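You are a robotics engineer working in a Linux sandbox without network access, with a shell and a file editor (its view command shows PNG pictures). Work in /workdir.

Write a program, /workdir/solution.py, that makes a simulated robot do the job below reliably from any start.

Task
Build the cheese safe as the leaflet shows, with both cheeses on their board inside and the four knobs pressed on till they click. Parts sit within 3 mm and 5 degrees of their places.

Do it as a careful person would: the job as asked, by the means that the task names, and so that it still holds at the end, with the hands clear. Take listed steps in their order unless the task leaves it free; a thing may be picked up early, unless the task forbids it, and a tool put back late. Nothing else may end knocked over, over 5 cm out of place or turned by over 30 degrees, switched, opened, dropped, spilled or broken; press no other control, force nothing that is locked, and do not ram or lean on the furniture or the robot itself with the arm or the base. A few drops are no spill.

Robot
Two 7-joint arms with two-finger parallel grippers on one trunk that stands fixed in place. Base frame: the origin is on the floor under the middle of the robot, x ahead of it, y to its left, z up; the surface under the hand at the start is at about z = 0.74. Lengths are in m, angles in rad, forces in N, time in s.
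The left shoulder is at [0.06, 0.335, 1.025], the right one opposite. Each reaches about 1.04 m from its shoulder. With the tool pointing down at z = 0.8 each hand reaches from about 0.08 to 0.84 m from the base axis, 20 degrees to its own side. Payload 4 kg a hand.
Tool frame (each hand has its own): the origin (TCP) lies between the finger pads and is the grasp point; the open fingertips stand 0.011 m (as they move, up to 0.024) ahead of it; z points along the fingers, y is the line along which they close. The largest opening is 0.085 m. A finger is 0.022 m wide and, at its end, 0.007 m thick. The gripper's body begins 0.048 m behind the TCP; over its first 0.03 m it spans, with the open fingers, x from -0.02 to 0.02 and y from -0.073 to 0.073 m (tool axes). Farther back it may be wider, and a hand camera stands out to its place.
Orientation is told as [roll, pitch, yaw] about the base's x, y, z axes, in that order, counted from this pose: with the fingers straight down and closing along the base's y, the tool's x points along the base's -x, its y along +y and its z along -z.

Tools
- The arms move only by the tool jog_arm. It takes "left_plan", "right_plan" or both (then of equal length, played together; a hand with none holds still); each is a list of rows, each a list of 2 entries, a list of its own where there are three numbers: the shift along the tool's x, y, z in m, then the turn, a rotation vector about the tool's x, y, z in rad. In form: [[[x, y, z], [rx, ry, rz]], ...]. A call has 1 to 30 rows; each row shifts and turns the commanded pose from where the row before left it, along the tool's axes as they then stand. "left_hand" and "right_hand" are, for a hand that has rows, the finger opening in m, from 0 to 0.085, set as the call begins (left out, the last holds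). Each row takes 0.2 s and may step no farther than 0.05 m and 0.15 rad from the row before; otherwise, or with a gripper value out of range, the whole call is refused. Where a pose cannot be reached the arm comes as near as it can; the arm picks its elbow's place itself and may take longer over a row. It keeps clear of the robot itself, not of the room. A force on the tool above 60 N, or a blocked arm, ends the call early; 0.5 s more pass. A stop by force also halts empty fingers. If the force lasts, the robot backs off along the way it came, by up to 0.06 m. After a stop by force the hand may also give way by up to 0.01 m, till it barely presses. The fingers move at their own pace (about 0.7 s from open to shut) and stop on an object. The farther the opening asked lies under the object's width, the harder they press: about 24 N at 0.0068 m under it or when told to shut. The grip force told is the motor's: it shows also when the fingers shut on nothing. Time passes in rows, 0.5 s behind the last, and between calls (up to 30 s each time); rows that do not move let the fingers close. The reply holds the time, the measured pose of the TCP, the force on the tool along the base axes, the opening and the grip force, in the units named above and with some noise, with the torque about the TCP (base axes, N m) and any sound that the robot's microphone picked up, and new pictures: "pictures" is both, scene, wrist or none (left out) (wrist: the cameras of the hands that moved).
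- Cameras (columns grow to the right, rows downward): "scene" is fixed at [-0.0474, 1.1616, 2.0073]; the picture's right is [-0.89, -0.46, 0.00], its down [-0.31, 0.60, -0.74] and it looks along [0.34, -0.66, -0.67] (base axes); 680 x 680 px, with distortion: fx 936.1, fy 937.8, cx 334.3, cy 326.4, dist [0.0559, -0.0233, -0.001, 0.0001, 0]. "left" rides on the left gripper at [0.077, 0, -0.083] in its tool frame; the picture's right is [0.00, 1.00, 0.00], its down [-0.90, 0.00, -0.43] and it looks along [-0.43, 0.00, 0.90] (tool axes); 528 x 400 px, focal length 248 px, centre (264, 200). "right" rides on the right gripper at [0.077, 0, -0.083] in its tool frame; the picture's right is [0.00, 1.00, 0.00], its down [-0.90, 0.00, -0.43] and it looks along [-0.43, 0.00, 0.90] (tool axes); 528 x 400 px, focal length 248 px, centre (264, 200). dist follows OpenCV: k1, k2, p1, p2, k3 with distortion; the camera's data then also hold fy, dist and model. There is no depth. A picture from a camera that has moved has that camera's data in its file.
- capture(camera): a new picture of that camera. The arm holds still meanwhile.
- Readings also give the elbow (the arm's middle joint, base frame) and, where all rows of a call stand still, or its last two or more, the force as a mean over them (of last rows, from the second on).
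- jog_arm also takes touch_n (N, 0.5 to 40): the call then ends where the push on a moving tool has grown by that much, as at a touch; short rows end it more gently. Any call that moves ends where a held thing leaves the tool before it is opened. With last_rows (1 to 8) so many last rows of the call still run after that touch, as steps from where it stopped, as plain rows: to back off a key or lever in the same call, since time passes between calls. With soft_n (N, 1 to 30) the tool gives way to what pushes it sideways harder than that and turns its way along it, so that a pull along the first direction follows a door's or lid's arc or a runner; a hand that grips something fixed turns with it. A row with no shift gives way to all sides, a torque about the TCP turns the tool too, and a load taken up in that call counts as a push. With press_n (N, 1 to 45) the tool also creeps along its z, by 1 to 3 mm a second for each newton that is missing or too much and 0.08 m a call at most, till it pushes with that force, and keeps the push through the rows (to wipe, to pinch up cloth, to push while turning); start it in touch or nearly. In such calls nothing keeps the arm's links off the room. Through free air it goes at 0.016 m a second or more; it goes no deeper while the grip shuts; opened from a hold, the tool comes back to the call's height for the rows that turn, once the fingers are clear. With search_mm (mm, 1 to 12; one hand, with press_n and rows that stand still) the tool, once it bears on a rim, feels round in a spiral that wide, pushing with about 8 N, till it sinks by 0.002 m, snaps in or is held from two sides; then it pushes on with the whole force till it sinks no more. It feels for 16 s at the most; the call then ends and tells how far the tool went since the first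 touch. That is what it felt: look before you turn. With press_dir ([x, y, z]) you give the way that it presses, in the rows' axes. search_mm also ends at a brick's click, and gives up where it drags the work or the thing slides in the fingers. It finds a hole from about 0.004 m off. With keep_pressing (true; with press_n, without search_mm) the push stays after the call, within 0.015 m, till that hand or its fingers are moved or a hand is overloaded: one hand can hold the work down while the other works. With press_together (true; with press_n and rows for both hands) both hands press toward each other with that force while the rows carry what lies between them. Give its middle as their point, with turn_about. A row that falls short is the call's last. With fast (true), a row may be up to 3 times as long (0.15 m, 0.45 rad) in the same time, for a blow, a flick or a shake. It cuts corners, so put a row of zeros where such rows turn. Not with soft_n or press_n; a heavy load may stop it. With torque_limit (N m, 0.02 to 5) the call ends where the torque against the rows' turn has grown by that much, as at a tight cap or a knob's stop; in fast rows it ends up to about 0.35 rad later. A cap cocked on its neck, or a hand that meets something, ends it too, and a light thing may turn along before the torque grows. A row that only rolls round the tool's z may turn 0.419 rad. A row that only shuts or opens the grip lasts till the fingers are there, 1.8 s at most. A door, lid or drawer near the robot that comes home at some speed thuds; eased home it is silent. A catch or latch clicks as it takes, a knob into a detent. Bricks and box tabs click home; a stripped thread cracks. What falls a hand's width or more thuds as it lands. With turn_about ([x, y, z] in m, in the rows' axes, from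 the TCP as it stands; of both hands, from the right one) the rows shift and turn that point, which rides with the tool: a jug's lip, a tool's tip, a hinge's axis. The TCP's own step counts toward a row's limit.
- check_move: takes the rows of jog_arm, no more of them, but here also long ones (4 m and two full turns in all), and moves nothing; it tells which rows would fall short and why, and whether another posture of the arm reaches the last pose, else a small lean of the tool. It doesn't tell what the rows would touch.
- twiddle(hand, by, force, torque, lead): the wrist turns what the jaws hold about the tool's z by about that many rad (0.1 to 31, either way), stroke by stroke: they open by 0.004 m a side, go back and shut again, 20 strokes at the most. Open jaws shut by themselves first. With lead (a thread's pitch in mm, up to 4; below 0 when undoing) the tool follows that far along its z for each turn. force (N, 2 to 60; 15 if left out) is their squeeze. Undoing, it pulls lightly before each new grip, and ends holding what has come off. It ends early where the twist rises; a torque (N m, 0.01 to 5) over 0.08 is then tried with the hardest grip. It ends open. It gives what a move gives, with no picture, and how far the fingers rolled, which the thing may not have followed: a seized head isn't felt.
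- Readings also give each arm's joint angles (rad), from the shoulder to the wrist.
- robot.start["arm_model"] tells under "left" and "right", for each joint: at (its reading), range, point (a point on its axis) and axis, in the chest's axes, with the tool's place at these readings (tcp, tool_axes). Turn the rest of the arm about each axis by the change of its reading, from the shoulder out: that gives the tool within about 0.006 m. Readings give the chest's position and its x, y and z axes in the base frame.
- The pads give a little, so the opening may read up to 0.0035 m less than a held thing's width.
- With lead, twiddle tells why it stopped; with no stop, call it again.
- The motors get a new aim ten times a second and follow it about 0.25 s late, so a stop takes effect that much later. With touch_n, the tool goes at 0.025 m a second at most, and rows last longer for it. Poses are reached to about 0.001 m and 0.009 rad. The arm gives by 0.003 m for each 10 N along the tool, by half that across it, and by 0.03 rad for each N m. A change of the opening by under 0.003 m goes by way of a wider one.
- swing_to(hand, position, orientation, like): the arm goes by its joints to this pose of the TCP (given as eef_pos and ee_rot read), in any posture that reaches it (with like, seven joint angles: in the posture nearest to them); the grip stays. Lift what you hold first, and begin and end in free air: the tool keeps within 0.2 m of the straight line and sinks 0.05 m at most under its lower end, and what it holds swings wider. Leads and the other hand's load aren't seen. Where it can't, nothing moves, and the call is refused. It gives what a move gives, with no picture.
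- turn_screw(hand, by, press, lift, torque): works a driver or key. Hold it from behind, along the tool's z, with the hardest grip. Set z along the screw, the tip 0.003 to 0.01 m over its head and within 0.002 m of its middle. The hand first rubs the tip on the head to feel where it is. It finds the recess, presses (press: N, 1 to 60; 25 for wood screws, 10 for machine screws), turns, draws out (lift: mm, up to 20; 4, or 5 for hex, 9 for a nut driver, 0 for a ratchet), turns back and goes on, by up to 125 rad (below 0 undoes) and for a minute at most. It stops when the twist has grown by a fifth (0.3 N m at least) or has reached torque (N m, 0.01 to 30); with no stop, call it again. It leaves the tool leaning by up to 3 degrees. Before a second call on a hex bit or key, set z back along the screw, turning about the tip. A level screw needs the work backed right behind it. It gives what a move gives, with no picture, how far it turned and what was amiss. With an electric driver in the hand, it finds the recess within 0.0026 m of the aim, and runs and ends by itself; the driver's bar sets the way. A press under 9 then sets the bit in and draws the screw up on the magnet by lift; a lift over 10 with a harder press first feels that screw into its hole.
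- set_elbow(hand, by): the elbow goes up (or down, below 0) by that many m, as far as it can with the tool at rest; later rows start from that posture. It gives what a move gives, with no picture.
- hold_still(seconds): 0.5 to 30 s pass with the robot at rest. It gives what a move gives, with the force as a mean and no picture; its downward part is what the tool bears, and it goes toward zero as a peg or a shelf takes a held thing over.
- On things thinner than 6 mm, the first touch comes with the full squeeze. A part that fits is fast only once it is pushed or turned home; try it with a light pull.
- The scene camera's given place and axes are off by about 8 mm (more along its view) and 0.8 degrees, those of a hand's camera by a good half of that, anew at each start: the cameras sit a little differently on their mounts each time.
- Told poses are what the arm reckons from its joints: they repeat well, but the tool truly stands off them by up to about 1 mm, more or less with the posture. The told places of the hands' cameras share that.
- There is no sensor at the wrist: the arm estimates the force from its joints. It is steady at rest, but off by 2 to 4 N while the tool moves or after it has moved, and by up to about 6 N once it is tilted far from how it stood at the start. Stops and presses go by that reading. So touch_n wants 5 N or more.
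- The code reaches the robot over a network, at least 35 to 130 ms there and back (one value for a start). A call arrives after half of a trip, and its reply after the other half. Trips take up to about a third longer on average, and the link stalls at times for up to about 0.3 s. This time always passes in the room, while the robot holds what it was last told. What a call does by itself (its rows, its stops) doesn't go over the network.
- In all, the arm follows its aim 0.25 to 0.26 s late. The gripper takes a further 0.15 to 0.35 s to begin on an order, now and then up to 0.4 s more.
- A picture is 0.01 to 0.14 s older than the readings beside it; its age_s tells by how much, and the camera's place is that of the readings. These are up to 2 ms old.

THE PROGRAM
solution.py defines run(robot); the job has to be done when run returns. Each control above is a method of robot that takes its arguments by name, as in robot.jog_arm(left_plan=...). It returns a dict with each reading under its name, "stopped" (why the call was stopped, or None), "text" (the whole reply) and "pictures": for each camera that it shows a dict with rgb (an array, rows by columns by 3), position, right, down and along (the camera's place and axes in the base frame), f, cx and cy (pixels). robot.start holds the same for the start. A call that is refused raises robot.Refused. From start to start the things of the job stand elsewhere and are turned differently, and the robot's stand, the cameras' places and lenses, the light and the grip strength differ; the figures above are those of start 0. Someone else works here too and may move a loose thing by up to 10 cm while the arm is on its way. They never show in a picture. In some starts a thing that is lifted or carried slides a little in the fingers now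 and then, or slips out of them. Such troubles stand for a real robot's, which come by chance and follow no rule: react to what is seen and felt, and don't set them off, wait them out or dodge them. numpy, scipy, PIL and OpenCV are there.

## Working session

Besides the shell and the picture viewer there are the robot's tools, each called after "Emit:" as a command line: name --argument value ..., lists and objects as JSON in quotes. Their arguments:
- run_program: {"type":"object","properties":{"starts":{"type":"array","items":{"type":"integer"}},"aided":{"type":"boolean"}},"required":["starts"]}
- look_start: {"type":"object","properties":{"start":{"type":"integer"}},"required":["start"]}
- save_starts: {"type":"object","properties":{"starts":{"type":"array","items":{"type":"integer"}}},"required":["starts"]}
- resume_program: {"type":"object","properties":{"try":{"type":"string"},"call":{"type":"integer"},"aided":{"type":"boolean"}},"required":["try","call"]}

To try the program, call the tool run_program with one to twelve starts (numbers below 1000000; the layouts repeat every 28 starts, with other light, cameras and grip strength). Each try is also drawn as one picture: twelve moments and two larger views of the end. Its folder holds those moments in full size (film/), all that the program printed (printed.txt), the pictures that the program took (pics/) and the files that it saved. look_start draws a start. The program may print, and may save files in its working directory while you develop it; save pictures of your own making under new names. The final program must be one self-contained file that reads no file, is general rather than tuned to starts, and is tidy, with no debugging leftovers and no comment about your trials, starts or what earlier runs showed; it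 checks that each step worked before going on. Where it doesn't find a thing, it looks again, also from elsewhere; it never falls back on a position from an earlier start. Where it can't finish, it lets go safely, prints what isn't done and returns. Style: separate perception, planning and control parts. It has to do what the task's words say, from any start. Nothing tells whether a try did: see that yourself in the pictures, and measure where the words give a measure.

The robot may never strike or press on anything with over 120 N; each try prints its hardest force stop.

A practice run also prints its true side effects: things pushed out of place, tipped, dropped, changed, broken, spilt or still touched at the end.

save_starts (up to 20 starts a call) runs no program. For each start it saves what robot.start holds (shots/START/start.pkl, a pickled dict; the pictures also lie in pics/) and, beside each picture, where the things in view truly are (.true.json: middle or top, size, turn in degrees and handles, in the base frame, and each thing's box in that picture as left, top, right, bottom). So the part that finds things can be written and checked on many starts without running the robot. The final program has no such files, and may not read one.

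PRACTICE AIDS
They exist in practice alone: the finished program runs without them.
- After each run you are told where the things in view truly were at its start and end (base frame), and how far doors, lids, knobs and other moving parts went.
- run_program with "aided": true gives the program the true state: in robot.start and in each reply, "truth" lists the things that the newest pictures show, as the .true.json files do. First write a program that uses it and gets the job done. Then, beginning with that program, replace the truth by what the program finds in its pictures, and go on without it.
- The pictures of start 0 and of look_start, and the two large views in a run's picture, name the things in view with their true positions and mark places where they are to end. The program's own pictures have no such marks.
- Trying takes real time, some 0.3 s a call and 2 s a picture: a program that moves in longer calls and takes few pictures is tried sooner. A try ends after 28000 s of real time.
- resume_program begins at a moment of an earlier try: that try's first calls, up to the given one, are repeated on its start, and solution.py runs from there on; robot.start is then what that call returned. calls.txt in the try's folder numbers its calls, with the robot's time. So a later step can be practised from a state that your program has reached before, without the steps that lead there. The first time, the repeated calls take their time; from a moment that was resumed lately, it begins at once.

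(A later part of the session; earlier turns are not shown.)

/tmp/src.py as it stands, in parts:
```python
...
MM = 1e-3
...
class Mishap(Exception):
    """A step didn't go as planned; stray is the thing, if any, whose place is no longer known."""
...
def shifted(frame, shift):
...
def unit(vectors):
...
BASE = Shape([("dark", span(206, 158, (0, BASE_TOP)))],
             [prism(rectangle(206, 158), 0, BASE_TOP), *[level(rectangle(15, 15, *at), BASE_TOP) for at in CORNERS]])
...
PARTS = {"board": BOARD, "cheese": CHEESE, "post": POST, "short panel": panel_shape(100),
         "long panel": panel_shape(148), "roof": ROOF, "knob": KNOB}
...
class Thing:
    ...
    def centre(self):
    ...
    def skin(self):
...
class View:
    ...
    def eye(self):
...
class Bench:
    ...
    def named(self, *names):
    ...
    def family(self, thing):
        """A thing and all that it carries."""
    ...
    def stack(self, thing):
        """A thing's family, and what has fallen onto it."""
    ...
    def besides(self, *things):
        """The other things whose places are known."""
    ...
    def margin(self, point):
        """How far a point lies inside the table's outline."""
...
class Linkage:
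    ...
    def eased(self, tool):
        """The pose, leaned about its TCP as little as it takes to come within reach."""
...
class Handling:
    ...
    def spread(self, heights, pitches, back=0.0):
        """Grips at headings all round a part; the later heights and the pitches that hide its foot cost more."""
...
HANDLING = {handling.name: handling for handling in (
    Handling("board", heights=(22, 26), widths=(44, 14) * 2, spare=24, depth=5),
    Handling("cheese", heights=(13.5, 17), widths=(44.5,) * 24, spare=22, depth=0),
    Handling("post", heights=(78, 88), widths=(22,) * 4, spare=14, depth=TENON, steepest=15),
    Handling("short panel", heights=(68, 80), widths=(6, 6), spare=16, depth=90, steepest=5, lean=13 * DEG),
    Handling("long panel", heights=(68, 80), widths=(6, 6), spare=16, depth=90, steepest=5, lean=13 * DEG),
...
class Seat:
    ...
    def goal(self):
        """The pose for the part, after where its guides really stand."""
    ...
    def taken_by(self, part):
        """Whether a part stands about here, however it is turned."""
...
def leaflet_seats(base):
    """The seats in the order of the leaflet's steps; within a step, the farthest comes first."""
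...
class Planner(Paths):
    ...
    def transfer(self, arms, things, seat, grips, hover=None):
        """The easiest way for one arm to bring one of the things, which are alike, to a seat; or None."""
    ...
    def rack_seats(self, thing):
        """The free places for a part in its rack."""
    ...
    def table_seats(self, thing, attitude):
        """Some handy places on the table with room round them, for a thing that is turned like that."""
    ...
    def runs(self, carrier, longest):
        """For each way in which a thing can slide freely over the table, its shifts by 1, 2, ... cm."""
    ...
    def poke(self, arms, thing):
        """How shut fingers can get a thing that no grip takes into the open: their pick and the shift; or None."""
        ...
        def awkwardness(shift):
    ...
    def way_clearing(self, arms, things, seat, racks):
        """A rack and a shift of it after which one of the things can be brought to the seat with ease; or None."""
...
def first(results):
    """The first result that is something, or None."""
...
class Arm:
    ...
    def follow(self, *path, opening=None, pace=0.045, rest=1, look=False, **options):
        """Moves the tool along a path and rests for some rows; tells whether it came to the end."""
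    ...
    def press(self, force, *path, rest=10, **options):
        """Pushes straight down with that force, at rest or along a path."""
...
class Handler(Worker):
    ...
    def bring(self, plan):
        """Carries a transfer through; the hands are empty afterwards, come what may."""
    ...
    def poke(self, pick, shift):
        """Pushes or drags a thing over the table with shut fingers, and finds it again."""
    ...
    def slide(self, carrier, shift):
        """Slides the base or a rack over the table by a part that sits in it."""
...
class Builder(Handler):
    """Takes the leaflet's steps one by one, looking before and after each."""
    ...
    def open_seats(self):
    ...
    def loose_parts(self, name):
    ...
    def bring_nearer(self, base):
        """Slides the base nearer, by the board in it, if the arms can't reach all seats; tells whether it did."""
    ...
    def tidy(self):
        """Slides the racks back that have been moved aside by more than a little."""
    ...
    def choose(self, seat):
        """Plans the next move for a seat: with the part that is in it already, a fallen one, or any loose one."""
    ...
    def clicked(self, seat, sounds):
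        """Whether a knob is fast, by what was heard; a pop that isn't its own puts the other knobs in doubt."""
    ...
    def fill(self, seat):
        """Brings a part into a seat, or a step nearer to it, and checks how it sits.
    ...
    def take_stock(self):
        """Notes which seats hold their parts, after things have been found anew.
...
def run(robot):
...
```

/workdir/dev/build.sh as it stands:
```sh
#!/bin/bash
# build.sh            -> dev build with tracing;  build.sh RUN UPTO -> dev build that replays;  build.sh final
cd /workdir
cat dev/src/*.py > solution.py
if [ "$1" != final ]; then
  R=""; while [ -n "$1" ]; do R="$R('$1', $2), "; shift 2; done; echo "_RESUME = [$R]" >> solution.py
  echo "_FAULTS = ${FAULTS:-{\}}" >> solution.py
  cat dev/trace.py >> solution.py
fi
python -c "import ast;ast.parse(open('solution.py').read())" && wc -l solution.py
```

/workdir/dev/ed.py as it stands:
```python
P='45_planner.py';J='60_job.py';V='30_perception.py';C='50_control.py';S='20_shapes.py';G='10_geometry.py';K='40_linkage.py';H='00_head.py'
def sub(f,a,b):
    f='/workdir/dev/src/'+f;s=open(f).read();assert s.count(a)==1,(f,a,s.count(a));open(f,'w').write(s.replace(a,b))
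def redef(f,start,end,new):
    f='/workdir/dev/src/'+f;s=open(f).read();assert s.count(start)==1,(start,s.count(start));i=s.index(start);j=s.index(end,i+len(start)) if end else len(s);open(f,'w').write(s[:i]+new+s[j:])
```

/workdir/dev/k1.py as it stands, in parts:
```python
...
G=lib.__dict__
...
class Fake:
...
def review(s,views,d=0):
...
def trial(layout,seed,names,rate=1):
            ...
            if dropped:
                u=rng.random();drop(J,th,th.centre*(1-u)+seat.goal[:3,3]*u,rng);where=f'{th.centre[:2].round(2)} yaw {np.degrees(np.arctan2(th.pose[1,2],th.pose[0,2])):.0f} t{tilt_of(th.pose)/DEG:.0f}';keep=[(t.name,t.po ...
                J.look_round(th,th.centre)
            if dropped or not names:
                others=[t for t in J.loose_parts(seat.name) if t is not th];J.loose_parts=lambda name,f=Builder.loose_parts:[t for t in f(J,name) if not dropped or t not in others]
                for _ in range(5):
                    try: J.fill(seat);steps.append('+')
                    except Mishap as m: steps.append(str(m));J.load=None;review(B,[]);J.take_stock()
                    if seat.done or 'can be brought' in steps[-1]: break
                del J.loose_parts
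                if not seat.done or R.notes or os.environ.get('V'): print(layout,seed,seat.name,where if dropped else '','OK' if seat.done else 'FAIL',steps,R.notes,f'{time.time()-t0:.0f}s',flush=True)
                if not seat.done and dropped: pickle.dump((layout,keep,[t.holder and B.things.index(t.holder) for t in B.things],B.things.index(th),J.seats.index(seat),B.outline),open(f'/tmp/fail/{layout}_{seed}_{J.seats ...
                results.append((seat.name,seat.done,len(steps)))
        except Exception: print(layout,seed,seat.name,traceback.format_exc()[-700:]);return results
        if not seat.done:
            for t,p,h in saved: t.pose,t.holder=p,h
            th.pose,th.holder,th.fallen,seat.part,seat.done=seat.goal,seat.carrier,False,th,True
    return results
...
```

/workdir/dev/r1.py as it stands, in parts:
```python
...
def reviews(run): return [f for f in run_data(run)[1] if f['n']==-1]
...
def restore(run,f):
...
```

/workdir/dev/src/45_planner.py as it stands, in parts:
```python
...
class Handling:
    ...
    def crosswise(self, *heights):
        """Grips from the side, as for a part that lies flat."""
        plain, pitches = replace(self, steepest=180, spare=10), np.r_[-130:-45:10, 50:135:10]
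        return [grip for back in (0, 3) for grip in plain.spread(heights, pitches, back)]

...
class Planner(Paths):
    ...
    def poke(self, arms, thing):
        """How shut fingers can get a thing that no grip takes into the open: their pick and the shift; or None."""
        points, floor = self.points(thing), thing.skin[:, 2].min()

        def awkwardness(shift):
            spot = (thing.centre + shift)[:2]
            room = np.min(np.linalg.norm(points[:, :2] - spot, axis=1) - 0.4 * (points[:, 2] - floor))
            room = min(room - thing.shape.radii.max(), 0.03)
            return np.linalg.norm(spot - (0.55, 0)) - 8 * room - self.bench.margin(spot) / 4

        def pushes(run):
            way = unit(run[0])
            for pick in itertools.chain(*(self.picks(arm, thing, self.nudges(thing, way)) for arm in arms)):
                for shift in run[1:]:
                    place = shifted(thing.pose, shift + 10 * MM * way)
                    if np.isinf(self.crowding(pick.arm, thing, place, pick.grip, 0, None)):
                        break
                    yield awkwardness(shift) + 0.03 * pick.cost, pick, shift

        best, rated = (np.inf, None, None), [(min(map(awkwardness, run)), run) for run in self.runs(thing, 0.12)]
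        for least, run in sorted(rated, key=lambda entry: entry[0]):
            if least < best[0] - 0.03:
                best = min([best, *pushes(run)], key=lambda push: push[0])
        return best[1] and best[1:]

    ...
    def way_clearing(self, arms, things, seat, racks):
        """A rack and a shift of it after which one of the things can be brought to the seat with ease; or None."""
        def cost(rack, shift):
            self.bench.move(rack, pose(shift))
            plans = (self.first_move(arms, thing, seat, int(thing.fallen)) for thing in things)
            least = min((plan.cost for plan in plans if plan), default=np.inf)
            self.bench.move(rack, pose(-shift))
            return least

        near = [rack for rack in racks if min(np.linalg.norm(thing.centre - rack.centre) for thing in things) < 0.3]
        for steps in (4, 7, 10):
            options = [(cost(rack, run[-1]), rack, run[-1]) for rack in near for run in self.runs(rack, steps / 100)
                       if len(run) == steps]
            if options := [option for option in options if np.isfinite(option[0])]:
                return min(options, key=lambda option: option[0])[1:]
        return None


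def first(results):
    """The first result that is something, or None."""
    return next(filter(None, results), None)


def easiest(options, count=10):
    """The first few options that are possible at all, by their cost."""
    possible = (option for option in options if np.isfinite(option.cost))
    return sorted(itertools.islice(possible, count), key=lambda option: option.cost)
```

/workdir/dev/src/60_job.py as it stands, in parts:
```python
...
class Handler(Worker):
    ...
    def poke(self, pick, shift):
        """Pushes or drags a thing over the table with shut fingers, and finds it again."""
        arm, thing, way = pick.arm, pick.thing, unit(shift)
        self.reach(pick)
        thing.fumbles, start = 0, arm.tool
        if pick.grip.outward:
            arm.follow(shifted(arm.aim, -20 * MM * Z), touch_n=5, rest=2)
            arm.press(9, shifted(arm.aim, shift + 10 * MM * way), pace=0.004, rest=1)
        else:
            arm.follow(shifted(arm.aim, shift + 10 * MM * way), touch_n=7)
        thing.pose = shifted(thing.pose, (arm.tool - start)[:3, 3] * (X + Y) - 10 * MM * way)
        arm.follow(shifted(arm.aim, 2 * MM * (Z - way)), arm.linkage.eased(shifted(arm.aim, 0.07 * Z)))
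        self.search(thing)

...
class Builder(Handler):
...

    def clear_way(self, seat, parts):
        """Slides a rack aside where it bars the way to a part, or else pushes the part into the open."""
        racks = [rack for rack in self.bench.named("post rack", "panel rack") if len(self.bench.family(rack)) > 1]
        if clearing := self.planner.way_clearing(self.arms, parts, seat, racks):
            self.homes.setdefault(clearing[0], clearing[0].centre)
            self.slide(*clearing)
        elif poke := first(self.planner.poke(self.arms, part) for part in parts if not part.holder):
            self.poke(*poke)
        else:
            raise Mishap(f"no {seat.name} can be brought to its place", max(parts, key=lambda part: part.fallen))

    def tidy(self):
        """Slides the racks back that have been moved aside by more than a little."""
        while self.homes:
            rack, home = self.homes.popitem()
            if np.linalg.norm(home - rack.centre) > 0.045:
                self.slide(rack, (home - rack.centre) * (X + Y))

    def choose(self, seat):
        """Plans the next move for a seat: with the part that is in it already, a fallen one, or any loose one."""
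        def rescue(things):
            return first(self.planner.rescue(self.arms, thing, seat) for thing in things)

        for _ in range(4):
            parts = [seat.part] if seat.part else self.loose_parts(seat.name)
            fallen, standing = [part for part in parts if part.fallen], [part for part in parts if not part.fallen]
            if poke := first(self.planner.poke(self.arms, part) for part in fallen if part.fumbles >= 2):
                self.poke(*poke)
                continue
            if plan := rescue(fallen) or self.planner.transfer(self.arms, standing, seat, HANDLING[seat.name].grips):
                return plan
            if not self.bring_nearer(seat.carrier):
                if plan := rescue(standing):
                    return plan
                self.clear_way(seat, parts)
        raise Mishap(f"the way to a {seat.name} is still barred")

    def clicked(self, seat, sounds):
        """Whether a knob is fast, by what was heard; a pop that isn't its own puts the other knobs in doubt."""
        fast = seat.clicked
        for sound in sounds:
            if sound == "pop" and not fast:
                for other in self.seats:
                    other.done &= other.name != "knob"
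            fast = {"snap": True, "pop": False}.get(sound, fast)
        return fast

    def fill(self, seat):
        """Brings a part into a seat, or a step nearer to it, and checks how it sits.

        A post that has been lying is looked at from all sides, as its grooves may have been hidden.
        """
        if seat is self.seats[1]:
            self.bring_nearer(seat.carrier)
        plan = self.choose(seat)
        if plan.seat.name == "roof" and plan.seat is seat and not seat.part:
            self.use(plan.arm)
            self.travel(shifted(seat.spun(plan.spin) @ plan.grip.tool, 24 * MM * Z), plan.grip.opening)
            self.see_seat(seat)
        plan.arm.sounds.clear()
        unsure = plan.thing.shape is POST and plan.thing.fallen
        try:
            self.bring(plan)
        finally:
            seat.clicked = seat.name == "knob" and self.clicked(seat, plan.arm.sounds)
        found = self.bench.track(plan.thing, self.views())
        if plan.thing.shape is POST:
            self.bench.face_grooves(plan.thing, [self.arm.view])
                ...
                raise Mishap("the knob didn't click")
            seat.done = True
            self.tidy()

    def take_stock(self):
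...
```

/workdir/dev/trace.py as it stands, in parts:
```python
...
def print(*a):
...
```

```bash
cd /workdir/dev; cp -r src src_v11; cat > e1.py <<'E'
from ed import *
sub(P,'''        return [grip for back in (0, 3) for grip in plain.spread(heights, pitches, back)]''',
'''        return [grip for back in (0, 3, 10) for grip in plain.spread(heights, pitches, back)]''')
sub(P,'''                return min(options, key=lambda option: option[0])[1:]
        return None
''','''                return min(options, key=lambda option: option[0])[1:]
        return None

    def neighbours(self, thing):
        """The things that are near or tall enough to hinder a hand at a part, the worst first."""
        plan, floor = cKDTree(thing.skin[:, :2]), thing.skin[:, 2].min()
        rooms = {other: np.min(plan.query(other.skin[:, :2])[0] - 0.4 * (other.skin[:, 2] - floor))
                 for other in self.bench.besides(thing)}
        return [other for other in sorted(rooms, key=rooms.get) if rooms[other] < 0.05]

    def removal(self, arms, part, point):
        """How to put a standing part well away from a point; or None."""
        spares = self.rack_seats(part) or self.table_seats(part, np.eye(4))
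        return first(self.transfer(arms, [part], spare, HANDLING[part.name].grips)
                     for spare in spares if np.linalg.norm(spare.goal[:3, 3] - point) > 0.05 + part.shape.size[0] / 2)

    def retreat(self, carrier, point):
        """How to slide the base or a rack away from a point, and rather nearer than farther; no shift if it can't be."""
        away = unit((carrier.centre - point) * (X + Y)) - 0.4 * X
        return max([0 * X, *(run[-1] for run in self.runs(carrier, 0.08) if len(run) > 2)], key=away.dot)
''')
redef(J,'''    def clear_way(self, seat, parts):''','''    def tidy(self):''','''    def shove(self, carrier, shift):
        """Slides the base or a rack out of the way; a rack is to go back later."""
        if carrier.shape is not BASE:
            self.homes.setdefault(carrier, carrier.centre)
        self.slide(carrier, shift)

    def make_room(self, part):
        """Moves a neighbour away from a part, as far as that undoes nothing but a bare post; tells whether it did."""
        guides = [guide for seat in self.seats if seat.part for guide in seat.guides]
        bare = [seat.part for seat in self.seats if seat.name == "post" and seat not in guides]
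        for other in self.planner.neighbours(part):
            if other.name in PARTS:
                if (other in bare or not other.holder) and (plan := self.planner.removal(self.arms, other, part.centre)):
                    self.bring(plan)
                    self.take_stock()
                    return True
            elif len(self.bench.family(other)) > 1 and part not in self.bench.stack(other):
                if (shift := self.planner.retreat(other, part.centre)).any():
                    self.shove(other, shift)
                    return True
        return False

    def clear_way(self, seat, parts):
        """Slides a rack aside, pushes one of some parts into the open, or makes room round it; tells whether it did."""
        racks = [rack for rack in self.bench.named("post rack", "panel rack") if len(self.bench.family(rack)) > 1]
        loose = [part for part in parts if not part.holder]
        if clearing := self.planner.way_clearing(self.arms, parts, seat, racks):
            self.shove(*clearing)
        elif poke := first(self.planner.poke(self.arms, part) for part in loose):
            self.poke(*poke)
        else:
            return any(map(self.make_room, loose))
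        return True

''')
redef(J,'''    def choose(self, seat):''','''    def clicked(self''','''    def choose(self, seat):
        """Plans the next move for a seat: with the part that is in it already, a fallen one, or any loose one.

        A part that has fallen on or beside the base is got out before others are put round it.
        """
        def rescue(things):
            return first(self.planner.rescue(self.arms, thing, seat) for thing in things)

        for _ in range(6):
            parts = [seat.part] if seat.part else self.loose_parts(seat.name)
            fallen, standing = [part for part in parts if part.fallen], [part for part in parts if not part.fallen]
            close = [part for part in fallen if seat.carrier in self.planner.neighbours(part)]
            if poke := first(self.planner.poke(self.arms, part) for part in fallen if part.fumbles >= 2):
                self.poke(*poke)
            elif plan := rescue(fallen):
                return plan
            elif close and self.clear_way(seat, close):
                continue
            elif plan := self.planner.transfer(self.arms, standing, seat, HANDLING[seat.name].grips):
                return plan
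            elif self.bring_nearer(seat.carrier):
                continue
            elif plan := rescue(standing):
                return plan
            elif not self.clear_way(seat, parts):
                raise Mishap(f"no {seat.name} can be brought to its place", max(parts, key=lambda part: part.fallen))
        raise Mishap(f"the way to a {seat.name} is still barred")

''')
E
python e1.py; python lint.py; awk 'length>120{print FILENAME": "FNR}' src/*.py
cat > k4.py <<'E'
# kinematic replay of a stuck state from a dev run: k4.py RUN [review index]
from k1 import *
import r1
def replay(run,idx=-1):
    f=r1.reviews(run)[idx];B,views,T=r1.restore(run,f);R=Fake(int(run.split('start')[1])%28);J=R.job=Builder(R);J.bench=J.planner.bench=B
    for t in B.things: t.astray=False
    J.seats=leaflet_seats(B.named('base')[0])
    for s in J.seats:
        for p in J.loose_parts(s.name):
            if not s.part and s.taken_by(p): s.part,s.done=p,True
    G['print']=lambda *a:print('  say',*a)
    for n in ('poke','slide','bring'):
        def w(s,*a,old=getattr(Handler,n),n=n):
            print(' ',n,(a[0].thing.name,a[0].thing.centre.round(3),a[0].arm.side) if n!='slide' else a[0].name,a[1].round(2) if n!='bring' else (a[0].seat.carrier and a[0].seat.carrier.name,bool(a[0].giver),round(a[0].cost,2)),flush=True);return old(s,*a)
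        setattr(Handler,n,w)
    name=J.open_seats[0].name
    for _ in range(10):
        seat=J.open_seats[0]
        if seat.name!=name: print('DONE',R.notes);return
        t0=time.time()
        try: J.fill(seat)
        except Mishap as m:
            print('  !',m,f'{time.time()-t0:.0f}s',flush=True);J.load=None;review(B,[]);J.take_stock()
            if 'can be brought' in str(m): break
    print('FAIL',R.notes)
replay(sys.argv[1],*map(int,sys.argv[2:]))
E
export OMP_NUM_THREADS=1; (timeout 500 python k4.py 038_start238 > /tmp/o1 2>&1; timeout 200 python k4.py 038_start245 > /tmp/o3 2>&1) & timeout 550 python k4.py 038_start242 > /tmp/o2 2>&1; wait; tail -n 30 /tmp/o1 /tmp/o2 /tmp/o3 | cut -c1-200
```

```text
unused ['_']
undefined set()
src/45_planner.py: 636
src/60_job.py: 498
==> /tmp/o1 <==
  bring ('post', array([ 0.566, -0.042,  0.78 ]), 'right') (None, False, np.float64(0.93))
  ! the post needs a closer look 4s
  bring ('post', array([ 0.49 , -0.2  ,  0.751]), 'left') ('base', True, np.float64(0.15))
  ! the post needs a closer look 1s
DONE []

==> /tmp/o2 <==
  ! the way to a post is still barred 9s
  poke ('post', array([ 0.818, -0.121,  0.753]), 'left') [ 0.02 -0.08  0.  ]
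  poke ('post', array([ 0.824, -0.14 ,  0.753]), 'left') [ 0.02 -0.06  0.  ]
  poke ('post', array([ 0.821, -0.131,  0.753]), 'left') [ 0.02 -0.07  0.  ]
  poke ('post', array([ 0.818, -0.121,  0.753]), 'left') [ 0.02 -0.08  0.  ]
  poke ('post', array([ 0.824, -0.14 ,  0.753]), 'left') [ 0.02 -0.06  0.  ]
  poke ('post', array([ 0.821, -0.131,  0.753]), 'left') [ 0.02 -0.07  0.  ]
  ! the way to a post is still barred 10s
  poke ('post', array([ 0.818, -0.121,  0.753]), 'left') [ 0.02 -0.08  0.  ]
  poke ('post', array([ 0.824, -0.14 ,  0.753]), 'left') [ 0.02 -0.06  0.  ]
  poke ('post', array([ 0.821, -0.131,  0.753]), 'left') [ 0.02 -0.07  0.  ]
  poke ('post', array([ 0.818, -0.121,  0.753]), 'left') [ 0.02 -0.08  0.  ]
  poke ('post', array([ 0.824, -0.14 ,  0.753]), 'left') [ 0.02 -0.06  0.  ]
  poke ('post', array([ 0.821, -0.131,  0.753]), 'left') [ 0.02 -0.07  0.  ]
  ! the way to a post is still barred 8s
  poke ('post', array([ 0.818, -0.121,  0.753]), 'left') [ 0.02 -0.08  0.  ]
  poke ('post', array([ 0.824, -0.14 ,  0.753]), 'left') [ 0.02 -0.06  0.  ]
  poke ('post', array([ 0.821, -0.131,  0.753]), 'left') [ 0.02 -0.07  0.  ]
  poke ('post', array([ 0.819, -0.121,  0.753]), 'left') [ 0.02 -0.08  0.  ]
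  poke ('post', array([ 0.824, -0.14 ,  0.753]), 'left') [ 0.02 -0.06  0.  ]
  poke ('post', array([ 0.821, -0.131,  0.753]), 'left') [ 0.02 -0.07  0.  ]
  ! the way to a post is still barred 9s
  poke ('post', array([ 0.819, -0.121,  0.753]), 'left') [ 0.02 -0.08  0.  ]
  poke ('post', array([ 0.824, -0.14 ,  0.753]), 'left') [ 0.02 -0.06  0.  ]
  poke ('post', array([ 0.821, -0.131,  0.753]), 'left') [ 0.02 -0.07  0.  ]
  poke ('post', array([ 0.819, -0.121,  0.753]), 'left') [ 0.02 -0.08  0.  ]
  poke ('post', array([ 0.824, -0.14 ,  0.753]), 'left') [ 0.02 -0.06  0.  ]
  poke ('post', array([ 0.821, -0.131,  0.753]), 'left') [ 0.02 -0.07  0.  ]
  ! the way to a post is still barred 9s
FAIL ['SHORT']

==> /tmp/o3 <==
  bring ('post', array([ 0.543, -0.039,  0.751]), 'right') ('base', True, np.float64(0.86))
  ! the post needs a closer look 1s
DONE []
```

```bash
head -24 /tmp/o2 | cut -c1-160
```

```text
  bring ('post', array([0.73 , 0.014, 0.817]), 'left') ('post rack', False, np.float64(0.07))
  poke ('post', array([ 0.808, -0.065,  0.753]), 'left') [ 0.03 -0.05  0.  ]
  poke ('post', array([ 0.803, -0.056,  0.753]), 'right') [ 0.01 -0.02  0.  ]
  poke ('post', array([ 0.808, -0.075,  0.753]), 'left') [ 0.03 -0.12  0.  ]
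  poke ('post', array([ 0.817, -0.108,  0.753]), 'left') [ 0.02 -0.09  0.  ]
  poke ('post', array([ 0.823, -0.13 ,  0.753]), 'left') [ 0.02 -0.07  0.  ]
  ! the way to a post is still barred 23s
  poke ('post', array([ 0.82 , -0.121,  0.753]), 'left') [ 0.02 -0.08  0.  ]
  poke ('post', array([ 0.826, -0.14 ,  0.753]), 'left') [ 0.02 -0.03  0.  ]
  poke ('post', array([ 0.821, -0.131,  0.753]), 'left') [ 0.02 -0.07  0.  ]
  poke ('post', array([ 0.818, -0.121,  0.753]), 'left') [ 0.02 -0.08  0.  ]
  poke ('post', array([ 0.823, -0.141,  0.753]), 'left') [ 0.02 -0.06  0.  ]
  poke ('post', array([ 0.821, -0.131,  0.753]), 'left') [ 0.02 -0.07  0.  ]
  ! the way to a post is still barred 11s
  poke ('post', array([ 0.818, -0.121,  0.753]), 'left') [ 0.02 -0.08  0.  ]
  poke ('post', array([ 0.823, -0.141,  0.753]), 'left') [ 0.02 -0.06  0.  ]
  poke ('post', array([ 0.821, -0.131,  0.753]), 'left') [ 0.02 -0.07  0.  ]
  poke ('post', array([ 0.818, -0.121,  0.753]), 'left') [ 0.02 -0.08  0.  ]
  poke ('post', array([ 0.823, -0.141,  0.753]), 'left') [ 0.02 -0.06  0.  ]
  poke ('post', array([ 0.821, -0.131,  0.753]), 'left') [ 0.02 -0.07  0.  ]
  ! the way to a post is still barred 9s
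  poke ('post', array([ 0.818, -0.121,  0.753]), 'left') [ 0.02 -0.08  0.  ]
  poke ('post', array([ 0.823, -0.141,  0.753]), 'left') [ 0.02 -0.06  0.  ]
  poke ('post', array([ 0.821, -0.131,  0.753]), 'left') [ 0.02 -0.07  0.  ]
```

```bash
cd /workdir/dev; cat > e1.py <<'E'
from ed import *
sub(P,'''        """How shut fingers can get a thing that no grip takes into the open: their pick and the shift; or None."""
''','''        """How shut fingers can get a thing that no grip takes into the open: their pick and the shift; or None.

        It has to be better off there, unless it has been fumbled where it lies.
        """
''')
sub(P,'''            return np.linalg.norm(spot - (0.55, 0)) - 8 * room - self.bench.margin(spot) / 4
''','''            beyond = max(min(np.linalg.norm(spot - arm.linkage.shoulder[:2]) for arm in arms) - 0.7, 0)
            return np.linalg.norm(spot - (0.55, 0)) + 12 * beyond - 8 * room - self.bench.margin(spot) / 4
''')
sub(P,'''                    yield awkwardness(shift) + 0.03 * pick.cost, pick, shift

        best, rated = (np.inf, None, None), [(min(map(awkwardness, run)), run) for run in self.runs(thing, 0.12)]
''','''                    if thing.fumbles or awkwardness(shift) < awkwardness(0 * X) - 0.03:
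                        yield awkwardness(shift) + 0.03 * pick.cost, pick, shift

        best, rated = (np.inf, None, None), [(min(map(awkwardness, run)), run) for run in self.runs(thing, 0.12)]
''')
sub(J,'''        if pick.grip.outward:
            arm.follow(shifted(arm.aim, -20 * MM * Z), touch_n=5, rest=2)
            arm.press(9, shifted(arm.aim, shift + 10 * MM * way), pace=0.004, rest=1)
        else:
            arm.follow(shifted(arm.aim, shift + 10 * MM * way), touch_n=7)
''','''        if pick.grip.outward:
            arm.follow(shifted(arm.aim, -20 * MM * Z), touch_n=5, rest=2)
            arm.press(9, arm.linkage.eased(shifted(arm.aim, shift + 10 * MM * way)), pace=0.004, rest=1)
        else:
            arm.follow(arm.linkage.eased(shifted(arm.aim, shift + 10 * MM * way)), touch_n=7)
''')
sub(P,'''"""How to slide the base or a rack away from a point, and rather nearer than farther; no shift if it can't be."""''','''"""How to slide the base or a rack away from a point, rather nearer than farther; no shift if it can't be."""''')
sub(J,'''                if (other in bare or not other.holder) and (plan := self.planner.removal(self.arms, other, part.centre)):
''','''                free = other in bare or not other.holder
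                if free and (plan := self.planner.removal(self.arms, other, part.centre)):
''')
E
python e1.py; python lint.py; awk 'length>120{print FILENAME": "FNR}' src/*.py;export OMP_NUM_THREADS=1;  timeout 550 python k4.py 038_start242 2>&1 | head -30 | cut -c1-160
```

```text
unused ['_']
undefined set()
  bring ('post', array([0.73 , 0.014, 0.817]), 'left') ('post rack', False, np.float64(0.07))
  poke ('post', array([ 0.808, -0.065,  0.753]), 'left') [-0.02 -0.02  0.  ]
  bring ('post', array([ 0.736, -0.146,  0.817]), 'right') ('post rack', False, np.float64(0.03))
  poke ('post', array([ 0.787, -0.086,  0.753]), 'left') [-0.   -0.09  0.  ]
  slide base [-0.08  0.02  0.  ]
  bring ('post', array([0.548, 0.142, 0.812]), 'left') ('base', False, np.float64(0.01))
  bring ('post', array([0.538, 0.191, 0.812]), 'right') ('base', False, np.float64(0.03))
  slide panel rack [-0.07 -0.04  0.  ]
  poke ('post', array([ 0.788, -0.176,  0.753]), 'right') [-0.04 -0.03  0.  ]
  bring ('post', array([ 0.745, -0.201,  0.753]), 'left') ('base', True, np.float64(0.27))
  ! the post needs a closer look 9s
DONE []
```

```bash
cd /workdir/dev; cat > e1.py <<'E'
from ed import *
sub(J,'''            seat.done = True
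            self.tidy()
''','''            seat.done = True
''')
sub(J,'''        if seat is self.seats[1]:
            self.bring_nearer(seat.carrier)
        plan = self.choose(seat)
''','''        if seat.tries == 1:
            self.tidy()
        if seat is self.seats[1]:
            self.bring_nearer(seat.carrier)
        plan = self.choose(seat)
''')
E
python e1.py; python lint.py; rm -rf /tmp/fail; mkdir -p /tmp/fail; export OMP_NUM_THREADS=1
timeout 560 python k1.py "post,short panel,long panel,knob,cheese" 31 0 2 4 6 8 10 12 14 16 18 20 22 24 26 > /tmp/o1 2>&1 &
timeout 560 python k1.py "post,short panel,long panel,knob,cheese" 31 1 3 5 7 9 11 13 15 17 19 21 23 25 27 > /tmp/o2 2>&1; wait; wc -l /tmp/o1 /tmp/o2; grep -h -E "FAIL|HIT|Trace|Error| / " /tmp/o1 /tmp/o2 | cut -c1-260 | head -30; tail -qn1 /tmp/o1 /tmp/o2 | cut -c1-100
```

```text
unused ['_']
undefined set()
  5 /tmp/o1
  2 /tmp/o2
  7 total
2 3102 long panel [ 0.83 -0.38] yaw 132 t90 OK ["the long panel can't be put in", '+'] ['HIT jog long panel'] 3s
9 3109 long panel [ 0.78 -0.35] yaw 1 t90 OK ['+'] ['HIT jog long panel'] 1s
6 3106 short panel [ 0.61 -0.55] yaw -167 t90 OK ['+'] ['SHORT'] 2s
9 3109 long panel [ 0.78 -0.35] yaw 1 t90 OK ['+'] ['HIT jog long panel'] 1s
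```

```bash
cd /workdir
FAULTS='{"random":[3,0,3,11]}' dev/build.sh
```

```text
2826 solution.py
```

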